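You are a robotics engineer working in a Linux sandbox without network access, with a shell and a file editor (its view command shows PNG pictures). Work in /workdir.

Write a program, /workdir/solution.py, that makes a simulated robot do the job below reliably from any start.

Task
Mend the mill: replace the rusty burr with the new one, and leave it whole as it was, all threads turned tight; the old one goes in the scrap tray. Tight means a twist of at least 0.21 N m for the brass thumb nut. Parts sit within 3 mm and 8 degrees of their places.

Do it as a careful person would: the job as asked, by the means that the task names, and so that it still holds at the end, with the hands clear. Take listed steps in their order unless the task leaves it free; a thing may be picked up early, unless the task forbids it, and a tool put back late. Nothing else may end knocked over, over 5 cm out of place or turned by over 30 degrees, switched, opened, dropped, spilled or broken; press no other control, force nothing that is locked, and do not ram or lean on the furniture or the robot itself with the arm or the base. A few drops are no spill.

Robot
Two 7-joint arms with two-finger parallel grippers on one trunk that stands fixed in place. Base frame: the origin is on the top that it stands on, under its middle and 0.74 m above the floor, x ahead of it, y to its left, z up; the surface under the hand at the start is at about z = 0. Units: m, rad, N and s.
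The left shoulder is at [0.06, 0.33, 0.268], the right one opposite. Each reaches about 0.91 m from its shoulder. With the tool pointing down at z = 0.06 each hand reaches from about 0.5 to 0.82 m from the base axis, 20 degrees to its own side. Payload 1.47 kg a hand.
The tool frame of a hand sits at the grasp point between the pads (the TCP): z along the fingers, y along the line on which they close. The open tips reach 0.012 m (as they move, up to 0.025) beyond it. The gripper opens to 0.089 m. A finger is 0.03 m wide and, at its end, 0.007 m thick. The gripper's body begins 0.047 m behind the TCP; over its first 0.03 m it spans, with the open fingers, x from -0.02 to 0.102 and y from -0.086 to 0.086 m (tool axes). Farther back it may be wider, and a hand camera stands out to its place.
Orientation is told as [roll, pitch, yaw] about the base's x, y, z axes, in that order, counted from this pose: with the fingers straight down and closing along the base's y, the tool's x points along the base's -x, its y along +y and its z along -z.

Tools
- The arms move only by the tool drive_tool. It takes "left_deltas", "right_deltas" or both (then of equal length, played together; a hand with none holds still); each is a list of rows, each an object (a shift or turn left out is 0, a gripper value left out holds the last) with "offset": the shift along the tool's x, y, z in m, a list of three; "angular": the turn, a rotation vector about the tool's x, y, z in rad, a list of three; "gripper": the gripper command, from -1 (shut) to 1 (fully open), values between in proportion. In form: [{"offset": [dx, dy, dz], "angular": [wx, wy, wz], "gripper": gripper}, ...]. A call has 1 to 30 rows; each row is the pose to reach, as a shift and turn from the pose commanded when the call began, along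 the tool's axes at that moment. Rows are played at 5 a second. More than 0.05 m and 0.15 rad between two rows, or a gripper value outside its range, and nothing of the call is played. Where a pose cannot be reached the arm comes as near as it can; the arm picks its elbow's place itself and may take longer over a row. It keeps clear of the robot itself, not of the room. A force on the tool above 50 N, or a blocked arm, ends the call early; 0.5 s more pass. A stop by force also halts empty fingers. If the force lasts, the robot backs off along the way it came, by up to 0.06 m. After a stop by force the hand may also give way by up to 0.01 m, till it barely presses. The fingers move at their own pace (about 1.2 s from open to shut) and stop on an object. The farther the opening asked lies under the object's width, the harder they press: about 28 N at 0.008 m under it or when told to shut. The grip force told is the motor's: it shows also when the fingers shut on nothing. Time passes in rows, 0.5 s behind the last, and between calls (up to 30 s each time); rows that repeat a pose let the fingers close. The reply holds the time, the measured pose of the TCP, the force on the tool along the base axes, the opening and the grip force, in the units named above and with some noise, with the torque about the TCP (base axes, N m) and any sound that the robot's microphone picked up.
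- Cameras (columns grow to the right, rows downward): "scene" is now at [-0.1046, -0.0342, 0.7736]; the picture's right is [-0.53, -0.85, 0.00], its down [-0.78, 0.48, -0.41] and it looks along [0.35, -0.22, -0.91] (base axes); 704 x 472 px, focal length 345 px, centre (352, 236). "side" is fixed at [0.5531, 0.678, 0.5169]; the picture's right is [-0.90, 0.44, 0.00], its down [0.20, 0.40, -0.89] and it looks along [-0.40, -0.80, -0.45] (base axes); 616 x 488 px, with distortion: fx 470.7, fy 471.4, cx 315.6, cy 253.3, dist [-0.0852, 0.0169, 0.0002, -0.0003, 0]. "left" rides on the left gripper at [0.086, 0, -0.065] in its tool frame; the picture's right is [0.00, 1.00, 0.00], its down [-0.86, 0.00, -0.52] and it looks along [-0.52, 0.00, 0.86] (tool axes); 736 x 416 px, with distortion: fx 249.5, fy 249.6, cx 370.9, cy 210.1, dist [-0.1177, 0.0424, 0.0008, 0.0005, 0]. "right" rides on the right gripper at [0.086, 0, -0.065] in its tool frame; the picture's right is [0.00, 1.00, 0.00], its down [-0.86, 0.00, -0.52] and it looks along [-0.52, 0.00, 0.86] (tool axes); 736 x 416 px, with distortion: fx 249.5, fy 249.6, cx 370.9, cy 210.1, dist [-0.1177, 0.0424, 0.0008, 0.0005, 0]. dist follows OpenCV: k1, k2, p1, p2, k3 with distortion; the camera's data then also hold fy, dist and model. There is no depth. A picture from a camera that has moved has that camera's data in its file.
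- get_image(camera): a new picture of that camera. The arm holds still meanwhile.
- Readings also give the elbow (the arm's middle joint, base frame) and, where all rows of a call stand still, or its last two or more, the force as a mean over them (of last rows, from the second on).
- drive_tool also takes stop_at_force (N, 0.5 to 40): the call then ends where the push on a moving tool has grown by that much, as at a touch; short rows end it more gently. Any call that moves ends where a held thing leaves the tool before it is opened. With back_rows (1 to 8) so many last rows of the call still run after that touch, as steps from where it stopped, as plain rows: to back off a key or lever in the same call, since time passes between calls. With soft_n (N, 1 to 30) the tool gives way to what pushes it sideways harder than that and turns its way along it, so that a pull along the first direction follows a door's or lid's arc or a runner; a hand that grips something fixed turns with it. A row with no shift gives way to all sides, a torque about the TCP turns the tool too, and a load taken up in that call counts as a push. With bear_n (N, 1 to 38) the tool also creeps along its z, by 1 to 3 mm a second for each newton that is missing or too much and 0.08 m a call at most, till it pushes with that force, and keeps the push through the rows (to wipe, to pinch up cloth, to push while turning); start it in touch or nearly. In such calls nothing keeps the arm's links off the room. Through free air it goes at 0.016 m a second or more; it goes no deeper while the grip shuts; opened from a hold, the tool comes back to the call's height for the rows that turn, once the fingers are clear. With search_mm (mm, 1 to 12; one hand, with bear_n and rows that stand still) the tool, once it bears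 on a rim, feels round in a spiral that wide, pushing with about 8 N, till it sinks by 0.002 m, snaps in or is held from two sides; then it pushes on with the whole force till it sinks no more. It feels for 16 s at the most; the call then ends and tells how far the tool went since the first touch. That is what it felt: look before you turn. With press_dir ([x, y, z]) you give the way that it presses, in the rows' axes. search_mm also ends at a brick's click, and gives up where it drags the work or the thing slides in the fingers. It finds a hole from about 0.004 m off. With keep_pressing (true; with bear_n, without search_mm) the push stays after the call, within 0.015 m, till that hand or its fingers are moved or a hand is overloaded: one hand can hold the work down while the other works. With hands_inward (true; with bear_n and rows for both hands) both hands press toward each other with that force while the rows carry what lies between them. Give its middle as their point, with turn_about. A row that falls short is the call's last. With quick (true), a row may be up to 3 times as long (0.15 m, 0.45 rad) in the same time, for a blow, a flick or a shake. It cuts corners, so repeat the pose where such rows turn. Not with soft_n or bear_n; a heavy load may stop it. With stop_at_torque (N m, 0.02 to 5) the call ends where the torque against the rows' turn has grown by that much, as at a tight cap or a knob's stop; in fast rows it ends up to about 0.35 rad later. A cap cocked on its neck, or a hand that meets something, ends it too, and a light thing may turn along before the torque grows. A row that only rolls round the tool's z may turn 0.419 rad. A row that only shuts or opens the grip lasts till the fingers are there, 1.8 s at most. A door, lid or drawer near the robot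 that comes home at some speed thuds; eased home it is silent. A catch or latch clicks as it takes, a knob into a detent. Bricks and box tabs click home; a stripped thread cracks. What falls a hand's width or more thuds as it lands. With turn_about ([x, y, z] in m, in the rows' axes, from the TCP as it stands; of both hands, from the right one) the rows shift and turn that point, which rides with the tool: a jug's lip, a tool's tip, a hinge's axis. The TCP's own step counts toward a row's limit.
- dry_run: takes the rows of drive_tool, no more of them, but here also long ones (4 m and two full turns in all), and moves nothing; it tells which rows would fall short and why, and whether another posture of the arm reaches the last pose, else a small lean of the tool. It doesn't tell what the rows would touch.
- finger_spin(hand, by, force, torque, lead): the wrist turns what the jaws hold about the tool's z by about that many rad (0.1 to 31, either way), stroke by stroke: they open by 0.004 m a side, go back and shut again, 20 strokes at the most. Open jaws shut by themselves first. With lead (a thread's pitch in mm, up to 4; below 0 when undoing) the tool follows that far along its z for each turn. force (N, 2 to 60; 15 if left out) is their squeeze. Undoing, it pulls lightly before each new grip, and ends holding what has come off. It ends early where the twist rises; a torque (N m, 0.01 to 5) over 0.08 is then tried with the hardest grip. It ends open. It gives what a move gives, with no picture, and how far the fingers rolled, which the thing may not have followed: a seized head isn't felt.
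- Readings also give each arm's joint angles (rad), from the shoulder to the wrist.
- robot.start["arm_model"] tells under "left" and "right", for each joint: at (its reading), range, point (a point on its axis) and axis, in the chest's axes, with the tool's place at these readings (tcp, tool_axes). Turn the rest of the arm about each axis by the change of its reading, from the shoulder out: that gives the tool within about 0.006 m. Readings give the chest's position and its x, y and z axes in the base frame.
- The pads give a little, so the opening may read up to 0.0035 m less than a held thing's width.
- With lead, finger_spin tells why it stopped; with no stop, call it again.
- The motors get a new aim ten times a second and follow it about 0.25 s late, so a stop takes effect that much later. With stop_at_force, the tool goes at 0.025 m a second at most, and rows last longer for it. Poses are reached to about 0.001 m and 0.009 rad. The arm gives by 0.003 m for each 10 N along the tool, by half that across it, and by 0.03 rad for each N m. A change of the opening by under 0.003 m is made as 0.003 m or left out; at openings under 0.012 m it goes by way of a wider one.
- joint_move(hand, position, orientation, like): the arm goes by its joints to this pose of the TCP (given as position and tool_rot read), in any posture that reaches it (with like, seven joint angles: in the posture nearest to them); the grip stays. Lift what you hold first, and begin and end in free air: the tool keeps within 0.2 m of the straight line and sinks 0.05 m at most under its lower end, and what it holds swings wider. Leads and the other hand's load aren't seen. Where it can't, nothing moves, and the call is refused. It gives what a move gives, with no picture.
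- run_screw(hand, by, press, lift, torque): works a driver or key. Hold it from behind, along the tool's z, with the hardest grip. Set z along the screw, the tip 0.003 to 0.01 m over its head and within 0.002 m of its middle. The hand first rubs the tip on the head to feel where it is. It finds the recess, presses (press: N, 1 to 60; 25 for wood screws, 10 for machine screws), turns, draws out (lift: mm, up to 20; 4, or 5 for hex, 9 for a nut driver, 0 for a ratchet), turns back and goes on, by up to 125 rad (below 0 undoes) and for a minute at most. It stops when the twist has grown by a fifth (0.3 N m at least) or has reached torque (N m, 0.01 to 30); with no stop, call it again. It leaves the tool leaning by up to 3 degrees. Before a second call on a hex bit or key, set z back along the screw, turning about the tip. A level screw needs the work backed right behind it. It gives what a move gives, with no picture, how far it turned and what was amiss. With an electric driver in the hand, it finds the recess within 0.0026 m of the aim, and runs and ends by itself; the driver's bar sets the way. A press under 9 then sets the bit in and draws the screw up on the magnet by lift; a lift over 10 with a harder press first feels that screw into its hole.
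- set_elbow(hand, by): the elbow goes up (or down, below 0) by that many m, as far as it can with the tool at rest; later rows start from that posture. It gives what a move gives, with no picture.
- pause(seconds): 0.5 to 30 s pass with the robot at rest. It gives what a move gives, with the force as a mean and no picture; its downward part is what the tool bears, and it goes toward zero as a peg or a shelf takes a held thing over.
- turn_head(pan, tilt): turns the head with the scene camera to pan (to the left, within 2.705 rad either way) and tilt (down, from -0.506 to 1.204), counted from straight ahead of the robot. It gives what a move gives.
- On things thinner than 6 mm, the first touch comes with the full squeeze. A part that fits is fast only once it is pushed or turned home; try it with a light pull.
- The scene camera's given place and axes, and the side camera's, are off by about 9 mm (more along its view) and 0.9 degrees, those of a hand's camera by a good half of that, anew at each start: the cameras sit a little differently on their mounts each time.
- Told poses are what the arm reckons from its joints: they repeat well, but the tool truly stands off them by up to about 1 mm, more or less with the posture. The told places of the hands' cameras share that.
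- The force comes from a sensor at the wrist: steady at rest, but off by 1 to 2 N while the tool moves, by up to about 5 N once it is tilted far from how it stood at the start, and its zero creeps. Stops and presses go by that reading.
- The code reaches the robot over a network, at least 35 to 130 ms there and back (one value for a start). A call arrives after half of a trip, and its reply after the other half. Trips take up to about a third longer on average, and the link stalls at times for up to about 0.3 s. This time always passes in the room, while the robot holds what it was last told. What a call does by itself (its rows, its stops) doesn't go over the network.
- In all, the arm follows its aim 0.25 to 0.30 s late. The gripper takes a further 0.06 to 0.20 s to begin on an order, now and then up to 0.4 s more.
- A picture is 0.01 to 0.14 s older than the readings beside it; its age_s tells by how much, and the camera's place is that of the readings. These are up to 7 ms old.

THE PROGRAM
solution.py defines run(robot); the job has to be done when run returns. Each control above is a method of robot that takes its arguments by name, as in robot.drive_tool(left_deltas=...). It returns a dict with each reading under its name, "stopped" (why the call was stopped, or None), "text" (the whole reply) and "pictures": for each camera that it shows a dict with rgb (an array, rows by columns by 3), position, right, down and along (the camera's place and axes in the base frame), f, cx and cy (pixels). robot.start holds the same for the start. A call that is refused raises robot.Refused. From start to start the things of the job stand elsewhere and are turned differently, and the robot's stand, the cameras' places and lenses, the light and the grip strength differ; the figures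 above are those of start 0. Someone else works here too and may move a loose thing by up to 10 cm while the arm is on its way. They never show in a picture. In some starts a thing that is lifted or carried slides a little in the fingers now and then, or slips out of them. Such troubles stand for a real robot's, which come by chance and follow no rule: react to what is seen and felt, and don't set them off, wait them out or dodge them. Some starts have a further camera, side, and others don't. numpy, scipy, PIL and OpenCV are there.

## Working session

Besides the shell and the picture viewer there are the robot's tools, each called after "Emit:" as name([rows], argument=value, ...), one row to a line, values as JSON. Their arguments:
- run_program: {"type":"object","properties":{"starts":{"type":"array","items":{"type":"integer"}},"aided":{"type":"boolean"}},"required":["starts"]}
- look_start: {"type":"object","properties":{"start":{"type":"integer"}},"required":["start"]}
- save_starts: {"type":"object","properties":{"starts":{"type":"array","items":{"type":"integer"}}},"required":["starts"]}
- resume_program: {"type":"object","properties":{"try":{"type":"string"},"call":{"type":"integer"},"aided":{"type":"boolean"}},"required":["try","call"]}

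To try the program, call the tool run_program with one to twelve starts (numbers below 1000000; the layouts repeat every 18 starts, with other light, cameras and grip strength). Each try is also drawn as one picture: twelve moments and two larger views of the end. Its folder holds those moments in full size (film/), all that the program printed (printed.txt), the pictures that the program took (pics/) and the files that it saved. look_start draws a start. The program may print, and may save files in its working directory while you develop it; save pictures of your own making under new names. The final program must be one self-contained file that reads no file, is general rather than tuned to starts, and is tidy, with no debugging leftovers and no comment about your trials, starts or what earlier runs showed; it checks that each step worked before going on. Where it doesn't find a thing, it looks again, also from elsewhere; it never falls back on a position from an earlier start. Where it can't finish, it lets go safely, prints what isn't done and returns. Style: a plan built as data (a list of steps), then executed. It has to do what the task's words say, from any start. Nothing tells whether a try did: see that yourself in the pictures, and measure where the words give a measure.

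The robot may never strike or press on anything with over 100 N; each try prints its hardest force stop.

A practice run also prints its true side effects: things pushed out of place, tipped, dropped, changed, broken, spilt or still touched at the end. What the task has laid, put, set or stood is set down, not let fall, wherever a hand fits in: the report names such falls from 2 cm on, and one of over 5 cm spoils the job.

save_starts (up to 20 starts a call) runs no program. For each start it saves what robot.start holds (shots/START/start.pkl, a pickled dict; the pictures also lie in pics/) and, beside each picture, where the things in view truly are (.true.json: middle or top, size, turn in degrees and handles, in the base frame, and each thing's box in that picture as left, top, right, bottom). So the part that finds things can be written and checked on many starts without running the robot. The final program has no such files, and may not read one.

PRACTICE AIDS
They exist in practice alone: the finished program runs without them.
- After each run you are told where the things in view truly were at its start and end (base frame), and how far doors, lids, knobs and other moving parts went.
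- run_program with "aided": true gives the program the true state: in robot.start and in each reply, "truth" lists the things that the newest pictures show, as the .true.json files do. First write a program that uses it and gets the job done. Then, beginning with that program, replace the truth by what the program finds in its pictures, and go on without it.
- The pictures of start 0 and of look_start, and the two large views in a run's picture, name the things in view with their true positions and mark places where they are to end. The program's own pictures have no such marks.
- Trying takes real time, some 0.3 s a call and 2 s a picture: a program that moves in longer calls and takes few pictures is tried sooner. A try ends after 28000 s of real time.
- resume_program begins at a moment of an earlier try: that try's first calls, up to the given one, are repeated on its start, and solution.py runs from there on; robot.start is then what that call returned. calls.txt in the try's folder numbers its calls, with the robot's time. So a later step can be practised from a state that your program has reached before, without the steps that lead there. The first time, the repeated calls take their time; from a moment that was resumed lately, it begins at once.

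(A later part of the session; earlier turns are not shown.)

```bash
cd /workdir; cat src/b_things.py; cat src/c_view.py
```

```text
# ------------------------------------------------------------------ the things of the job

@dataclass(eq=False)
class Thing:
    name: str
    shape: Shape
    mark: tuple             # colour, middle and radius of the patch by which it is spotted
    period: float           # the turn after which it looks the same; 0 if it always does
    grips: tuple = ()       # per grip: its middle, its width, how far before it the TCP stands
    lying: float = 0.0      # its tilt when it lies on its side


def burr(name, colour):
    shape = Shape([cone(colour, 0.0007, 0.027, 0.0211, 0.0115), cone(colour, 0.027, 0.0463, 0.0115, crisp=True),
                   hexagon(colour, 0.0463, 0.0572, 0.0151)], cone(None, 0, 0.0573, 0.0041, crisp=True))
    grips = (((0, 0, 0.037), 0.023, 0.019), ((0, 0, 0.043), 0.023, 0.019))
    return Thing(name, shape, (colour, (0, 0, 0.02), 0.015), math.pi / 3, grips, 1.77)


NEW_BURR = burr("new burr", "steel")
OLD_BURR = burr("rusty burr", "rust")
NUT = Thing("thumb nut",
            Shape([cone("brass", 0, 0.0049, 0.009), cone("brass", 0.0049, 0.0167, 0.0149, crisp=True)],
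                  cone(None, -0.0001, 0.0168, 0.004, crisp=True)),
            ("brass", (0, 0, 0.01), 0.012), 0, (((0, 0, 0.011), 0.030, 0.016),), math.pi / 2)
KNOB = 0.0798
CRANK = Thing("crank",
              Shape([cone("black", 0, 0.014, 0.0158, crisp=True),
                     box("black", 0.012, 0.085, -0.0069, 0.0069, 0.0015, 0.0045),
                     cone("wood", 0.0045, 0.0244, 0.0052, 0.0118, KNOB), cone("wood", 0.0244, 0.0356, 0.0118, x=KNOB),
                     cone("wood", 0.0356, 0.0406, 0.0118, 0.0073, KNOB)], hexagon(None, -0.0001, 0.0141, 0.0156)),
              ("wood", (KNOB, 0, 0.028), 0.011), 2 * math.pi,
              (((0, 0, 0.007), 0.033, 0.020), ((KNOB, 0, 0.030), 0.023, 0.019)), math.pi / 2)
SPINDLE_TOP = 0.165
MILL = Thing("mill",
             Shape([slab("dark", 0.0017, 0.0108, 0.0652, 0.0652), slab("dark", 0.0108, 0.0815, 0.052, 0.052),
                    slab("dark", 0.0815, 0.0847, 0.0625, 0.0625), cone("dark", 0.0847, 0.122, 0.025, 0.0548),
                    cone("dark", 0.122, 0.1242, 0.0548)], cone(None, 0.1, 0.1243, 0.023, 0.0497, crisp=True)),
             ("dark", (0, 0, 0.065), 0.06), math.pi / 2)
SPINDLE = Shape([cone("dark", 0.094, SPINDLE_TOP, 0.004)])
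TRAY = Thing("scrap tray",
             Shape([slab("red", 0, 0.025, 0.058, 0.048)], slab(None, 0.004, 0.0251, 0.055, 0.045)),
             ("red", (0, 0, 0.012), 0.045), math.pi)
TRAY_FLOOR = 0.004
SEAT = {OLD_BURR: 0.094, NEW_BURR: 0.094, CRANK: 0.140, NUT: 0.154}    # heights of the parts' feet on the mill
PITCH = 0.00125


def tip_reach(opening):
    return float(np.interp(opening, (0, 0.02, 0.04, 0.06, 0.089), (0.0244, 0.0254, 0.0242, 0.0212, 0.0124)))


def finger_boxes(opening):
    """The fingers and their links in the tool frame."""
    tip, inner = tip_reach(opening), opening / 2
    pieces = ((0, 0.007, 0, 0.018), (0, 0.010, 0.018, 0.042), (0, 0.018, 0.040, 0.055), (-0.01, 0.042, 0.055, 0.085))
    return [box(None, -0.016, 0.016, *sorted((side * (inner + a), side * (inner + b))), tip - far, tip - near)
            for a, b, near, far in pieces for side in (-1, 1)]


# ------------------------------------------------------------------ pictures

class Camera:
    """What is learnt about the hand camera: its place on the tool and how it renders the table."""

    def __init__(self):
        self.mount = None
        self.table = None


class View:
    """One picture of the hand camera, with the tool's pose and opening at that moment."""

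    def __init__(self, camera, picture, tool, opening):
        self.camera, self.tool, self.opening = camera, tool, opening
        self.rgb = cv2.GaussianBlur(picture["rgb"].astype(np.float32), (0, 0), 0.6)
        self.focal = np.array([picture["f"], picture.get("fy", picture["f"])])
        self.centre = np.array([picture["cx"], picture["cy"]])
        self.dist = picture.get("dist", (0, 0, 0, 0, 0))
        if camera.mount is None:
            axes = np.column_stack([picture["right"], picture["down"], picture["along"]])
            camera.mount = tool.inverse() @ Pose(picture["position"], turn(rotvec(axes)))
            ahead = grid(np.linspace(-0.2, 0.1, 30), np.linspace(-0.25, 0.25, 50), [0]) + tool.at_height(0).p
            camera.table = np.percentile(self.read(self.rgb, self.project(ahead)), 65, axis=0)

    @property
    def eye(self):
        return self.tool @ self.camera.mount

    def project(self, points, mount=None):
        q = (self.tool @ (mount or self.camera.mount)).to_local(points)
        x, y = (q[..., i] / np.maximum(q[..., 2], 1e-3) for i in (0, 1))
        k1, k2, p1, p2, k3 = self.dist
        r2 = np.minimum(x * x + y * y, 9.0)
        gain = 1 + r2 * (k1 + r2 * (k2 + r2 * k3))
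        return np.stack([x * gain + 2 * p1 * x * y + p2 * (r2 + 2 * x * x),
                         y * gain + 2 * p2 * x * y + p1 * (r2 + 2 * y * y)], -1) * self.focal + self.centre

    @staticmethod
    def read(image, pixels):
        columns, rows = (np.clip(pixels[..., i] + 0.5, 0, image.shape[1 - i] - 1).astype(int) for i in (0, 1))
        return image[rows, columns]

    def clear(self):
        """1 where the picture shows the room, 0 where the hand covers it and along its border."""
        mask = np.zeros(self.rgb.shape[:2], np.uint8)
        mask[4:round(0.87 * len(mask)), 4:-4] = 1
        for solid in finger_boxes(self.opening):
            pixels = self.project(self.tool.to_world(solid.corners)).clip(-5000, 5000)
            cv2.fillConvexPoly(mask, cv2.convexHull(pixels.round().astype(np.int32)), 0)
        return cv2.erode(mask, np.ones((5, 5))).astype(np.float32)

    @cached_property
    def colours(self):
        """How well each pixel fits each colour, judged against the table's."""
        logs = np.log((self.rgb + 6) / (self.camera.table + 6)).astype(np.float32)
        light, red, blue = logs[..., 1], logs[..., 0] - logs[..., 1], logs[..., 2] - logs[..., 1]
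        coarse = ndimage.percentile_filter(light[::8, ::8], 65, size=11)
        shade = light - cv2.resize(cv2.blur(coarse, (5, 5)), light.shape[::-1])
        table = ramp(abs(red), 0.08, 0.04) * ramp(abs(blue), 0.09, 0.05) * ramp(light, -0.75, -0.55)
        return {
            "table": table,
            "brass": ramp(blue, -0.3, -0.45),
            "wood": ramp(abs(red - 0.18), 0.13, 0.08) * ramp(abs(blue + 0.21), 0.17, 0.1) * ramp(light, -1.2, -0.9),
            "black": ramp(light, -0.6, -0.9) * ramp(red, 0.14, 0.06),
            "dark": ramp(light, -0.6, -0.9) * ramp(red, 0.5, 0.38),
            "red": ramp(red, 0.42, 0.52) * ramp(light, -1.7, -1.3),
            "rust": ramp(red, 0.12, 0.22) * ramp(light, -0.95, -1.25) * ramp(blue, 0.07, 0) * ramp(blue, -0.5, -0.35),
            "steel": (ramp(abs(red + 0.02), 0.12, 0.07) * ramp(blue, -0.14, -0.07) * ramp(light, -1.2, -0.85)
                      * np.maximum(ramp(shade, -0.08, -0.25), ramp(blue, 0.04, 0.1))),
        }

    @cached_property
    def grain(self):
        """The direction of the edges at each pixel, as cosine and sine of twice their normal's angle."""
        root = cv2.GaussianBlur(np.sqrt(self.rgb), (0, 0), 0.6)
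        dy, dx = np.gradient(root, axis=(0, 1))
        xx, yy, xy = (dx * dx).sum(2), (dy * dy).sum(2), (dx * dy).sum(2)
        return cv2.GaussianBlur(np.dstack([xx - yy, 2 * xy]) / (xx + yy + 0.15)[..., None], (0, 0), 1.2)

    def outline(self, shape, pose, others=()):
        """The contour points of a shape that the others leave in view, their pixels and normals."""
        eye = self.eye.p
        step = np.linalg.norm(eye - pose.to_world(shape.middle)) / self.focal[0] * max(2.5, 50 * shape.radius)
        points, tangents = shape.contour(pose.to_local(eye), step)
        points, tangents = pose.to_world(points), tangents @ pose.R.T
        for other, where in others:
            shown = ~other.hides(where.to_local(points), where.to_local(eye))
            points, tangents = points[shown], tangents[shown]
        pixels = self.project(points)
        return points, pixels, unit(self.project(points + 1e-4 * tangents) - pixels)[:, ::-1] * (1, -1)

    def nearest_edges(self, pixels, normals, reach):
        """How far along each normal the best edge lies, and how sure it is."""
        s = np.arange(-reach - 1, reach + 1.01, 0.25)
        line = pixels[:, None] + s[:, None] * normals[:, None]
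        beside = (normals[:, ::-1] * (1, -1))[:, None]
        profile = sum(cv2.remap(self.rgb, (line + k * beside).astype(np.float32), None, cv2.INTER_LINEAR,
                                borderMode=cv2.BORDER_REPLICATE) for k in (-1, 0, 1)) / 3
        slope, s = np.linalg.norm(profile[:, 4:] - profile[:, :-4], axis=2), s[2:-2]
        before, here, after = slope[:, :-2], slope[:, 1:-1], slope[:, 2:]
        peaks = np.where((here > before) & (here >= after), here, 0)
        best = np.argmax(np.sqrt(peaks) / (1 + (s[1:-1] / reach) ** 2), axis=1)
        before, here, after, peak = (a[np.arange(len(best)), best] for a in (before, here, after, peaks))
        vertex = np.clip((before - after) / (2 * (before - 2 * here + after) - 1e-6), -0.5, 0.5)
        return s[best + 1] + 0.25 * vertex, ramp(peak, 3, 15)


# ------------------------------------------------------------------ finding things in pictures

ON_TABLE = np.array([0.01, 0.01, 0, 0, 0, 0.3])                 # how far a fit may shift and turn a thing
ANYHOW = np.array([0.01, 0.01, 0.01, 0.3, 0.3, 0.3])
MOUNT_PLAY = np.array([0.005, 0.005, 0.007, 0.008, 0.008, 0.008])


def nudge(x):
    return Pose(x[:3], turn(x[3:6]))


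def fit(views, bodies, frame, play, others=(), reaches=(5, 3, 2, 1.5), calibrate=False):
    """Draws a rigid group of (shape, pose) onto the edges in the views, within the play along the frame's axes.

    Returns the first body's new pose and the share of the outline that meets an edge.
    With calibrate, the camera's mount is corrected as well.
    """
    camera, play = views[0].camera, np.concatenate([play, MOUNT_PLAY * calibrate])
    mount, x, free, masks = camera.mount, np.zeros(12), np.flatnonzero(play), [v.clear() for v in views]

    def motion(y):
        return frame @ nudge(y * play) @ frame.inverse()

    for reach in reaches:
        moved, rows, misses, weights = motion(x), [], [], []
        placed = [(shape, moved @ pose) for shape, pose in bodies]
        trials = [(motion(y) @ moved.inverse(), mount @ nudge((y * play)[6:])) for y in x + 0.01 * np.eye(12)[free]]
        for view, mask in zip(views, masks):
            found = [view.outline(*body, placed[:i] + placed[i + 1:] + list(others)) for i, body in enumerate(placed)]
            points, pixels, normals = (np.vstack(a) for a in zip(*found))
            points, pixels, normals = (a[view.read(mask, pixels) > 0] for a in (points, pixels, normals))
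            if len(points):
                miss, weight = view.nearest_edges(pixels, normals, reach)
                rows.append(np.column_stack([((view.project(m.to_world(points), c) - pixels) * normals).sum(1) / 0.01
                                             for m, c in trials]))
                misses.append(miss)
                weights.append(weight)
        if sum(map(len, misses)) < 15:
            return bodies[0][1], 0.0
        slopes, miss, weight, step = np.vstack(rows), np.concatenate(misses), np.concatenate(weights), 0 * x[free]
        for _ in range(4):
            w = weight ** 2 / (1 + ((miss - slopes @ step) * 3 / reach) ** 2)
            step = np.linalg.solve(slopes.T * w @ slopes + np.eye(len(free)), slopes.T @ (w * miss) - x[free])
        x[free] += step
        camera.mount = mount @ nudge((x * play)[6:])
    return motion(x) @ bodies[0][1], float(np.mean(weight * np.exp(-(miss - slopes @ step) ** 2)))


def likeness(views, masks, bodies, shifts, edges=True):
    """For each shift of the bodies, how well the views show their colours and outlines (about 0 to 1)."""
    sums = {}

    def add(key, values, seen):
        sums[key] = sums.get(key, 0) + np.array([(values * seen).sum(1), seen.sum(1) + 0.1 * seen.shape[1]])

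    for view, mask in zip(views, masks):
        middle = bodies[0][1].to_world(bodies[0][0].middle)
        moves = (view.project(middle + shifts) - view.project(middle))[:, None]
        for shape, pose in bodies:
            for colour, points in shape.filling.items():
                pixels = view.project(pose.to_world(points[::1 + len(points) // 60])) + moves
                add(colour, view.read(view.colours[colour], pixels), view.read(mask, pixels))
            if edges:
                _, pixels, normals = view.outline(shape, pose)
                doubled = np.column_stack([normals[:, 0] ** 2 - normals[:, 1] ** 2, 2 * normals.prod(1)])
                add("edges", (view.read(view.grain, pixels + moves) * doubled).sum(2), view.read(mask, pixels + moves))
    shares = {key: 1.1 * total / count for key, (total, count) in sums.items()}
    outline = shares.pop("edges", None)
    colour = np.mean(list(shares.values()), axis=0)
    return (colour + outline) / 2 if edges else colour


def sightings(views, thing, places, count):
    """Those of the places where the views best show the thing's mark against other colours."""
    colour, _, radius = thing.mark
    total, seen = np.zeros(len(places)), np.zeros(len(places))
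    for view in views:
        mask, pixels = view.clear(), view.project(places)
        size = view.focal[0] * radius / np.linalg.norm(places - view.eye.p, axis=1)
        table = cv2.integral(view.colours[colour] * mask)
        sums = [sum(a * b * view.read(table, pixels + np.outer(size * k, (a, b))) for a in (-1, 1) for b in (-1, 1))
                for k in (0.8, 1.8, 2.6)]
        inside, around = sums[0] / (1.6 * size) ** 2, (sums[2] - sums[1]) / (14 * size ** 2)
        shown = view.read(mask, pixels)
        total += shown * np.sqrt(np.clip(inside - around, 0, 1))
        seen += shown
    score, best = total / (seen + 0.5), []
    while len(best) < count and score.max() > 0.3:
        best.append(places[score.argmax()])
        score[np.linalg.norm(places - best[-1], axis=1) < 0.02 + radius] = 0
    return best
```

```bash
cd /workdir; cat dev/off.py; cat dev/t4.py; cat dev/lib1.py; cat dev/e11.py
```

```text
import glob, pickle, os, time, sys
for f in sorted(glob.glob('/workdir/src/[a-c]_*.py')): exec(compile(open(f).read(), f, 'exec'))
np.set_printoptions(precision=1, suppress=True, linewidth=200)
TN = {NUT: 'brass thumb nut', CRANK: 'mill crank', OLD_BURR: 'rusty burr', NEW_BURR: 'new burr', MILL: 'coffee mill', TRAY: 'scrap tray'}
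def rpyR(r): return Rotation.from_euler('xyz', r).as_matrix() @ FINGERS_DOWN
def load(cam, f):
    d = pickle.load(open(f, 'rb')); s = d['last']
    v = View(cam, d['pic'], Pose(s['right_position'], rpyR(s['right_tool_rot'])), s['right_width'])
    v.name = f.split('/')[-1][2:-4]; v.truth = {t['name']: t for t in d['truth'] or []}; v.last = s; return v
def files(run, *tags): return [f for t in tags for f in sorted(glob.glob(f'/workdir/runs/{run}/x_*{t}.pkl'))]
def true(v, th):
    t = v.truth.get(TN[th])
    if not t: return None
    R = turn(math.radians(t['yaw']) * UP); return Pose(np.array(t['centre']) - R @ MID[th], R)
MID = {NUT: (0, 0, 0.0085), CRANK: (0.038, 0, 0.021), OLD_BURR: (0, 0, 0.0285), NEW_BURR: (0, 0, 0.0285), MILL: (0, 0, 0.083), TRAY: (0, 0, 0.0125)}
def err(ps, v, th):
    t = v.truth[TN[th]]
    return np.r_[(ps.to_world(MID[th]) - t['centre']) * 1000, math.degrees(wrap(ps.yaw - math.radians(t['yaw']), th.period)) if th.period else 0, math.degrees(ps.tilt) - t['tilt']]
def draw(v, bodies, ctr=None, half=75, sc=2.5, mask=True, txt=''):
    c = v.project(bodies[0][1].to_world(bodies[0][0].middle) if ctr is None else ctr); x0 = int(np.clip(c[0] - half, 0, 736 - 2 * half)); y0 = int(np.clip(c[1] - half, 0, 416 - 2 * half))
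    im = 255 * (v.rgb / 255) ** 0.7
    if mask: im[..., 2] += 50 * (1 - v.clear())
    im = cv2.resize(im[y0:y0 + 2 * half, x0:x0 + 2 * half].clip(0, 255).astype(np.uint8), None, fx=sc, fy=sc, interpolation=cv2.INTER_CUBIC)
    for i, b in enumerate(bodies):
        for u in (v.outline(*b, bodies[:i] + bodies[i + 1:])[1] - (x0, y0) + 0.5) * sc - 0.5: cv2.circle(im, tuple(np.round(u * 8).astype(int).clip(-9999, 99999)), 7, (0, 255, 0), -1, cv2.LINE_AA, 3)
    cv2.putText(im, v.name + ' ' + txt, (4, 14), 0, 0.45, (255, 255, 0)); return im[:, :, ::-1]
def sheet(ims, cols, out='/workdir/v/m.png'):
    ims = list(ims)
    while len(ims) % cols: ims.append(ims[0] * 0)
    cv2.imwrite(out, np.vstack([np.hstack(ims[i:i + cols]) for i in range(0, len(ims), cols)]))
STARTS = [0, 1, 2, 3, 5, 8, 9, 10, 12, 13, 15, 16]
def whole(m): return [(MILL.shape, m), (CRANK.shape, m.raised(0.14)), (NUT.shape, m.raised(0.154))]
def cams():
    out = {}
    for s, (p, R, t, mp, my) in pickle.load(open('/workdir/dev/cams.pkl', 'rb')).items():
        c = Camera(); c.mount = Pose(p, R); c.table = t; out[s] = c, standing(*mp, my)
    return out
from off import *
out = {}
for s in STARTS:
    t0 = time.time(); cam = Camera(); V = [load(cam, f) for f in files(f'012_start{s}', 's0', 's1', 's2', 'm0', 'm1', 'm2', 'm3', 'm4')]
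    W = V[:3]; masks = [v.clear() for v in W]
    xy = lambda z, st=0.008: grid(np.arange(0, 0.7, st), np.arange(-0.75, 0.45, st), [z])
    C = sightings(W, MILL, xy(0.065), 3); sh = grid(*[np.arange(-0.04, 0.041, 0.005)] * 2, [0]); best = []
    for c in C:
        for yaw in np.arange(0, 6.28, 0.15):
            m = standing(c[0], c[1], 0, yaw); sc = likeness(W, masks, whole(m), sh, edges=False); best.append((sc.max(), m.shifted(sh[sc.argmax()])))
    sc, m = max(best, key=lambda b: b[0]); e0 = err(m, V[3], MILL); t1 = time.time()
    m, q = fit(V[:4], whole(m), m, ON_TABLE, reaches=(10, 8, 6, 4, 3), calibrate=True)
    m, q = fit(V[:7], whole(m), m, ON_TABLE, reaches=(6, 4, 3, 2), calibrate=True)
    m, q = fit(V, whole(m), m, ON_TABLE, calibrate=True)
    print(s, len(C), round(sc, 2), e0[[0, 1, 3]], err(m, V[3], MILL)[[0, 1, 3]], round(q, 2), cam.mount.p * 1000, f'{t1-t0:.1f}s {time.time()-t1:.1f}s', end=' | ')
    out[s] = (cam.mount.p, cam.mount.R, cam.table, m.p, m.yaw)
    for th in (TRAY, NEW_BURR):
        C = sightings(W, th, xy(th.mark[1][2], 0.005), 6); t = next(true(v, th) for v in V if true(v, th))
        print([round(gap(c, t.p) * 1000) for c in C], end=' ')
    print()
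pickle.dump(out, open('cams.pkl', 'wb'))
import numpy as np, cv2, math, pickle
from scipy.spatial.transform import Rotation as Rot
R0 = np.diag([-1., 1., -1.])
SH = {'right': np.array([0.06, -0.33]), 'left': np.array([0.06, 0.33])}
def wrap(a, p=2 * math.pi): return (a + p / 2) % p - p / 2
def rpy_R(rpy): return Rot.from_euler('xyz', rpy).as_matrix() @ R0
def down(yaw=0., pitch=0., roll=0.): return rpy_R([roll, pitch, yaw])
def rpy_of(R): return Rot.from_matrix(R @ R0).as_euler('xyz')
def things(r):
    t = r.get('truth') or []
    return {x['name']: x for x in t}
def tt(r, *names):
    for n, t in things(r).items():
        if not names or any(k in n for k in names): print('      ', n, t.get('centre'), t.get('yaw'), t.get('tilt'), t.get('foot_top_z'))
def extra(r):
    print('   >>', [l for l in r['text'].split('\n') if not l.startswith(('left_', 'right_', 'chest', 'clock'))])
class Arm:
    def __init__(s, robot, h):
        s.r = robot; s.h = h; s.last = robot.start; s.sync()
    def __getitem__(s, k): return s.last[s.h + '_' + k]
    def pose(s): return np.array(s['position'], float), rpy_R(s['tool_rot'])
    def sync(s): s.p, s.R = s.pose()
    def show(s, tag=''):
        print(f"[{s.last['clock']:.1f}] {tag} p={s['position']} r={s['tool_rot']} F={s['force']} T={s['torque']} w={s['width']} gf={s['gripper_force']} q37={s['joint angles'][2]},{s['joint angles'][6]} {str(s.last['stopped'] or '')[:70]}")
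    def call(s, name, **kw):
        r = getattr(s.r, name)(**kw); s.last = r; return r
    def rows(s, poses):
        return [dict(offset=list(s.R.T @ (p - s.p)), angular=list(Rot.from_matrix(s.R.T @ R).as_rotvec())) for p, R in poses]
    def follow(s, poses, grip=None, tag='', quiet=False, **kw):
        while poses:
            n = 1
            while n < min(30, len(poses)) and Rot.from_matrix(s.R.T @ poses[n][1]).magnitude() < 2.6: n += 1
            part, poses = poses[:n], poses[n:]
            rows = s.rows(part)
            if grip is not None:
                for r in rows: r['gripper'] = float(np.clip(grip / 0.089 * 2 - 1, -1, 1))
            r = s.call('drive_tool', **{s.h + '_deltas': rows}, **kw)
            s.p, s.R = part[-1]
            e = s.pose()[0] - s.p
            if r['stopped'] or 'bear_n' in kw or np.linalg.norm(e) > 0.004:
                s.show(tag + f' e={np.round(e*1000,1)}')
                if not r['stopped'] and 'bear_n' not in kw and 'stop_at_force' not in kw: print(r['text'][-400:]); raise RuntimeError('short')
                s.sync(); return r
        if not quiet: s.show(tag + f' e={np.round(e*1000,1)}')
        return r
    def line(s, p=None, R=None, step=0.04, astep=0.14, hold=0, **kw):
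        p = s.p if p is None else np.array(p, float); R = s.R if R is None else R
        w = Rot.from_matrix(s.R.T @ R).as_rotvec()
        n = max(1, math.ceil(np.linalg.norm(p - s.p) / step), math.ceil(np.linalg.norm(w) / astep))
        poses = [(s.p + (p - s.p) * k / n, s.R @ Rot.from_rotvec(w * k / n).as_matrix()) for k in range(1, n + 1)]
        return s.follow(poses + poses[-1:] * hold, **kw)
    def rel(s, d, **kw): return s.line(s.p + np.array(d, float), **kw)
    def az(s, p): return math.atan2(p[1] - SH[s.h][1], p[0] - SH[s.h][0])
    def psi(s, p, yaw): return wrap(yaw - s.az(p) - math.pi)
    def yaw_of(s, p, psi=0.): return wrap(s.az(p) + math.pi + psi)
    def travel(s, p, yaw, pitch=0., **kw):
        p = np.array(p, float); sh = SH[s.h]
        ro, pi0, y0 = rpy_of(s.R)
        q7 = s['joint angles'][6] * (-1 if s.h == 'right' else 1)
        ps0 = q7 + wrap(s.psi(s.p, y0) - q7)
        a = np.array([np.linalg.norm(s.p[:2] - sh), s.az(s.p), s.p[2], ps0, pi0, ro])
        b = np.array([np.linalg.norm(p[:2] - sh), s.az(p), p[2], s.psi(p, yaw), pitch, 0])
        d = b - a
        n = max(1, math.ceil(math.hypot(d[0], d[2], d[1] * max(a[0], b[0])) / 0.04), math.ceil(math.hypot(d[1] + d[3], d[4], d[5]) / 0.13))
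        poses = []
        for k in range(1, n + 1):
            r, az, z, ps, pt, rl = a + d * k / n
            poses.append((np.array([sh[0] + r * math.cos(az), sh[1] + r * math.sin(az), z]), down(az + math.pi + ps, pt, rl)))
        return s.follow(poses, **kw)
    def reset(s, p, yaw):
        sg = 1 if s.h == 'right' else -1
        r = s.call('joint_move', hand=s.h, position=list(p), orientation=[0, 0, wrap(yaw)], like=[sg * s.az(p), -0.4, 0, 2.2, 0, 1.4, -sg * s.psi(p, yaw)])
        s.p, s.R = np.array(p, float), down(yaw); s.show(f'reset e={np.round((s.pose()[0]-s.p)*1000,1)}'); return r
    def grip(s, w, tag='grip'): return s.follow([(s.p, s.R)], grip=w, tag=tag)
    def spin(s, **kw):
        r = s.call('finger_spin', hand=s.h, **kw); s.sync(); s.show('spin'); extra(r); return r
    def pic(s, name=None, cam=None):
        cam = cam or s.h
        r = s.r.get_image(camera=cam); p = r['pictures'][cam]
        if name:
            cv2.imwrite(f'x_{name}.png', p['rgb'][:, :, ::-1])
            pickle.dump(dict(pic=p, last={k: v for k, v in s.last.items() if k != 'pictures'}, truth=r.get('truth')), open(f'x_{name}.pkl', 'wb'))
        return r
    def roll(s, by, dz=0., astep=0.4, grip=None, tag='roll', **kw):
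        n = max(1, math.ceil(abs(by) / astep))
        left = n
        while left:
            m = min(left, 30); left -= m
            rows = [dict(offset=[0, 0, -dz * k / n], angular=[0, 0, -by * k / n]) for k in range(1, m + 1)]
            r = s.call('drive_tool', **{s.h + '_deltas': rows}, **kw)
            p0, R0_ = s.p, s.R
            s.p = s.p + s.R @ np.array(rows[-1]['offset']); s.R = s.R @ Rot.from_rotvec(rows[-1]['angular']).as_matrix()
            ang = Rot.from_matrix(s.R.T @ s.pose()[1]).as_rotvec()
            if r['stopped'] or abs(ang[2]) > 0.02:
                s.R = s.R @ Rot.from_rotvec([0, 0, ang[2]]).as_matrix(); s.p[2] = s.pose()[0][2]; break
            if 'bear_n' in kw: s.p[2] = s.pose()[0][2]
        s.show(tag + f' e={np.round((s.pose()[0]-s.p)*1000,1)}'); return r
    def touch(s, dz, f=3, step=0.003, tag='touch'):
        p, R = s.p.copy(), s.R
        r = s.rel([0, 0, dz], step=step, stop_at_force=f, tag=tag)
        if r['stopped']: s.p[:2] = p[:2]; s.R = R
        return bool(r['stopped'])
import io, contextlib, traceback, sys
OUT = sys.stdout
def run(robot):
    buf = io.StringIO()
    try:
        with contextlib.redirect_stdout(buf): msg = body(robot)
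    except Exception as e: msg = 'EXC ' + repr(e)[:150]; buf.write(traceback.format_exc())
    print(msg)
    open('log.txt', 'w').write(buf.getvalue())
def body(robot):
    a = Arm(robot, 'right'); l = Arm(robot, 'left')
    T = things(robot.start); N = [0]
    NAME = dict(nut='brass thumb nut', crank='mill crank', old='rusty burr', new='new burr', mill='coffee mill', tray='scrap tray')
    def see(tag, *ks):
        N[0] += 1; t = things(a.pic(f'{N[0]:03d}_{tag}')); T.update(t); p, R = a.pose()
        for k in ks:
            x = t.get(NAME[k])
            print('  SEE', N[0], tag, k, *( [x['centre'], 'rel', np.round(R.T @ (x['centre'] - p) * 1000).astype(int).tolist(), 'yaw', x['yaw'], 'relyaw', round(math.degrees(wrap(math.radians(x['yaw']) - rpy_of(R)[2]))), 'tilt', x['tilt']] if x else ['not seen']), 'w', a['width'])
    def yaw(k): return math.radians(T[NAME[k]]['yaw'])
    def at(k):
        c = np.array(T[NAME[k]]['centre'][:2])
        return c - 0.0385 * np.array([math.cos(yaw(k)), math.sin(yaw(k))]) if k == 'crank' else c
    def reach(poses): return 'every row is in reach' in robot.dry_run(right_deltas=a.rows(poses))['text']
    def spot(*others):
        best = None
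        for x in np.arange(0.15, 0.56, 0.02):
            for y in np.arange(-0.66, 0.1, 0.02):
                p = np.array([x, y]); r = np.linalg.norm(p - SH['right'])
                if not 0.28 < r < 0.5: continue
                d = [np.linalg.norm(p - at('mill')) - 0.09, np.linalg.norm(p - at('tray')) - 0.06, np.linalg.norm(p - at('new')) - 0.02, np.linalg.norm(p) - 0.07, 0.5 * (0.0 - y) + 0.05 if x > 0.38 else 1, y + 0.76]
                d += [np.linalg.norm(p - o) - 0.04 for o in others]
                s = min(min(d), 0.14) - 0.05 * np.linalg.norm(p - at('mill'))
                if best is None or s > best[0]: best = (s, p)
        return best[1]
    def up(z=0.25): a.line([a.p[0], a.p[1], max(z, a.p[2])], quiet=True)
    def over(p, y, z=0.25, pitch=0., **kw): up(); a.travel([p[0], p[1], z], y, pitch, **kw)
    def lift(k):
        a.grip(0); see(k + '_grip', k); a.touch(0.03, 10, 0.006); see(k + '_up', k); up(); see(k + '_up2', k)
        return a['width'] > 0.015
    def put(k, p, y, z, w, pitch=0.):
        over(p, y, pitch=pitch); see(k + '_carried', k); a.line([*p, z + 0.012]); see(k + '_low', k); a.touch(-0.03); a.grip(w); a.rel([0, 0, 0.04]); see(k + '_put', k); up()
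    def best_yaw(p):
        ys = [a.yaw_of(p, s) for s in np.arange(-2, 2.01, 0.25)]
        def sc(y):
            R = down(y); pts = [p + (R @ [u, v, 0])[:2] for u, v in ((0.1, 0.04), (0.1, -0.04), (0, 0.08), (0, -0.08))]
            return min(0.17, min(np.linalg.norm(q - at('mill')) for q in pts)) - 0.01 * abs(a.psi(p, y))
        return max(ys, key=sc)
    def fetch(k, z, w):
        for n in range(4):
            p = at(k); pitch = 0.
            y = best_yaw(p) if k != 'crank' else (yaw(k) + math.pi if abs(a.psi(p, yaw(k) + math.pi)) < 2.4 else yaw(k))
            if np.linalg.norm(p - SH['right']) < 0.19:
                y = a.yaw_of(p); st = SH['right'] + (p - SH['right']) * 0.25 / np.linalg.norm(p - SH['right'])
                over(st, y, grip=w); a.reset([*st, 0.25], y)
                for pitch in (-0.3, -0.45, -0.6, -0.75, -0.9):
                    R = down(y, pitch); c = np.array([*p, z - 0.016]) - 0.016 * R[:, 2]
                    ok = reach([(c - d * R[:, 2], R) for d in (0.16, 0.12, 0.08, 0.04, 0)]); print('lean', pitch, ok)
                    if ok: break
                a.line(c - 0.16 * R[:, 2], R)
            else:
                over(p, y, grip=w); R = a.R; c = np.array([*p, z])
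            see(k + '_far', k)
            if np.linalg.norm(at(k) - p) > 0.004: continue
            a.line(c - 0.11 * R[:, 2]); see(k + '_mid', k)
            if np.linalg.norm(at(k) - p) > 0.004: continue
            a.line(c - 0.05 * R[:, 2]); see(k + '_near', k)
            if np.linalg.norm(at(k) - p) > 0.004: a.line(c - 0.16 * R[:, 2]); continue
            a.line(c, stop_at_force=8); see(k + '_at', k)
            if pitch:
                a.grip(0); see(k + '_grip', k); a.line(c - 0.16 * R[:, 2]); see(k + '_up', k)
                q = spot(at('nut'), at('crank')); put(k, q, a.yaw_of(q), c[2], 0.05, pitch)
                a.reset([*q, 0.27], a.yaw_of(q)); continue
            if lift(k): return True
        return False
    l.line([l.p[0], l.p[1], 0.44]); l.travel([0.3, 0.5, 0.44], l.yaw_of([0.3, 0.5], l.psi(l.p, 0)))
    a.line([a.p[0], a.p[1], 0.40])
    a.reset([0.40, -0.25, 0.38], math.pi)
    for i, (x, y, w) in enumerate([(0.40, -0.25, math.pi), (0.36, -0.5, math.pi - 0.5), (0.36, 0.05, math.pi + 0.3)]):
        a.travel([x, y, 0.38], w); see(f's{i}')
    M = lambda z: [*at('mill'), z]
    a.travel(M(0.30), a.yaw_of(at('mill'), 2.0), grip=0.05); see('m0', 'mill')
    a.travel(M(0.23), a.yaw_of(at('mill'), 2.0)); see('m1', 'mill')
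    a.travel(M(0.23), a.yaw_of(at('mill'), 0)); see('m2', 'mill')
    a.travel(M(0.23), a.yaw_of(at('mill'), -2.7), grip=0.042); see('m3', 'mill')
    m = at('mill'); my = yaw('mill')
    a.line(M(0.18), stop_at_force=8); see('m4', 'mill')
    tot = 0; P = 0.00125
    for i in range(11):
        a.grip(0.0)
        if i == 0: see('nut_grip', 'nut'); a.roll(0.2, astep=0.02); a.roll(5.2, P * 5.2 / 6.283)
        else: a.roll(5.4, P * 5.4 / 6.283)
        tot += 5.4
        if tot > 30:
            z = a.p[2]
            if not a.touch(0.005, 4, 0.002, 'pull'): break
            a.line([*m, z], quiet=True)
        a.grip(0.04); a.roll(-5.4)
    print('TOT', tot); see('nut_free', 'nut', 'mill')
    if not lift('nut'): return 'nut lost'
    q = spot(); put('nut', q, a.yaw_of(q), 0.026, 0.05)
    m = at('mill'); cy = my + math.pi if abs(a.psi(m, my + math.pi)) < 2.4 else my
    over(m, cy, grip=0.05); see('nonut', 'mill', 'crank'); a.line(M(0.21)); see('nonut2', 'mill', 'crank'); a.line(M(0.167), stop_at_force=8); see('crank_at', 'crank')
    if not lift('crank'): return 'crank lost'
    q = spot(at('nut')); put('crank', q, a.yaw_of(q, 1.0), 0.026, 0.05)
    over(at('mill'), a.yaw_of(at('mill')), grip=0.04); see('nocrank', 'mill', 'old'); a.line(M(0.2)); see('nocrank2', 'mill', 'old'); a.line(M(0.15), stop_at_force=8); see('old_at', 'old')
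    a.grip(0); see('old_grip', 'old'); a.touch(0.08, 10, 0.01); see('old_up', 'old')
    if a['width'] < 0.015: return 'old lost'
    over(at('tray'), a.yaw_of(at('tray'))); see('tray', 'tray', 'old')
    put('old', at('tray'), best_yaw(at('tray')), 0.06, 0.05)
    if not fetch('new', 0.056, 0.05): return 'new lost'
    m = at('mill'); y = a.yaw_of(m); y += wrap(yaw('mill') - yaw('new') + rpy_of(a.R)[2] - y, math.pi / 3)
    def seat(k, y, z0, z1, off):
        over(at('mill'), y); see(k + '_over', k, 'mill'); a.line([*(a.p[:2] + at('mill') - at(k)), z0]); see(k + '_over2', k, 'mill')
        a.touch(z1 - z0 - 0.005, 4, 0.004); see(k + '_in', k, 'mill')
        if a.p[2] > z1 + off:
            r = a.follow([(a.p, a.R)] * 3, bear_n=5, search_mm=3); extra(r)
            a.touch(z1 - a.p[2] - 0.005, 4, 0.004); see(k + '_in2', k, 'mill')
        if a.p[2] > z1 + off: return False
        a.grip(0.05); see(k + '_open', k); a.line([*a.p[:2], 0.21]); see(k + '_seated', k, 'mill'); return True
    if not seat('new', y, 0.23, 0.15, 0.006): return 'new not seated'
    if not fetch('crank', 0.027, 0.05): return 'crank lost 2'
    y = yaw('mill') + wrap(yaw('new') - yaw('mill'), math.pi / 3) - yaw('crank') + rpy_of(a.R)[2]
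    print('crank psi', a.psi(m, y))
    if not seat('crank', y, 0.2, 0.1666, 0.004): return 'crank not seated'
    if not fetch('nut', 0.027, 0.045): return 'nut lost 2'
    over(at('mill'), a.yaw_of(m, 2.7)); see('nut_over', 'nut', 'mill'); a.line([*(a.p[:2] + at('mill') - at('nut')), 0.205]); see('nut_over2', 'nut', 'mill')
    a.line([*a.p[:2], 0.197]); a.touch(-0.02, 3, 0.002); see('nut_on', 'nut')
    p, R = a.p.copy(), a.R
    a.follow([(a.p, a.R)] * 5, bear_n=3, tag='bear'); a.R = R; a.p[:2] = p[:2]
    a.roll(-5.4, astep=0.3, bear_n=3); see('nut_started', 'nut')
    z = a.p[2]
    if not a.touch(0.004, 4, 0.002, 'pull'): return 'nut not started'
    a.line([*p[:2], z])
    for i in range(9):
        a.grip(0.04); a.roll(a.psi(m, 0) * 0 + 2.7 - a.psi(m, rpy_of(a.R)[2])); a.grip(0)
        r = a.roll(-5.4, -P * 5.4 / 6.283, astep=0.4 if i < 4 else 0.12, stop_at_torque=0.1)
        if r['stopped']: break
    see('nut_seat', 'nut', 'crank', 'mill'); print('STROKES', i, a.psi(m, rpy_of(a.R)[2]))
    a.grip(0.04); a.roll(1.0 - a.psi(m, rpy_of(a.R)[2])); a.grip(0)
    r = a.roll(-0.6, astep=0.02, stop_at_torque=0.33); extra(r)
    a.grip(0.05); up(); see('end', 'nut', 'crank', 'new', 'mill')
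    return 'done'
```

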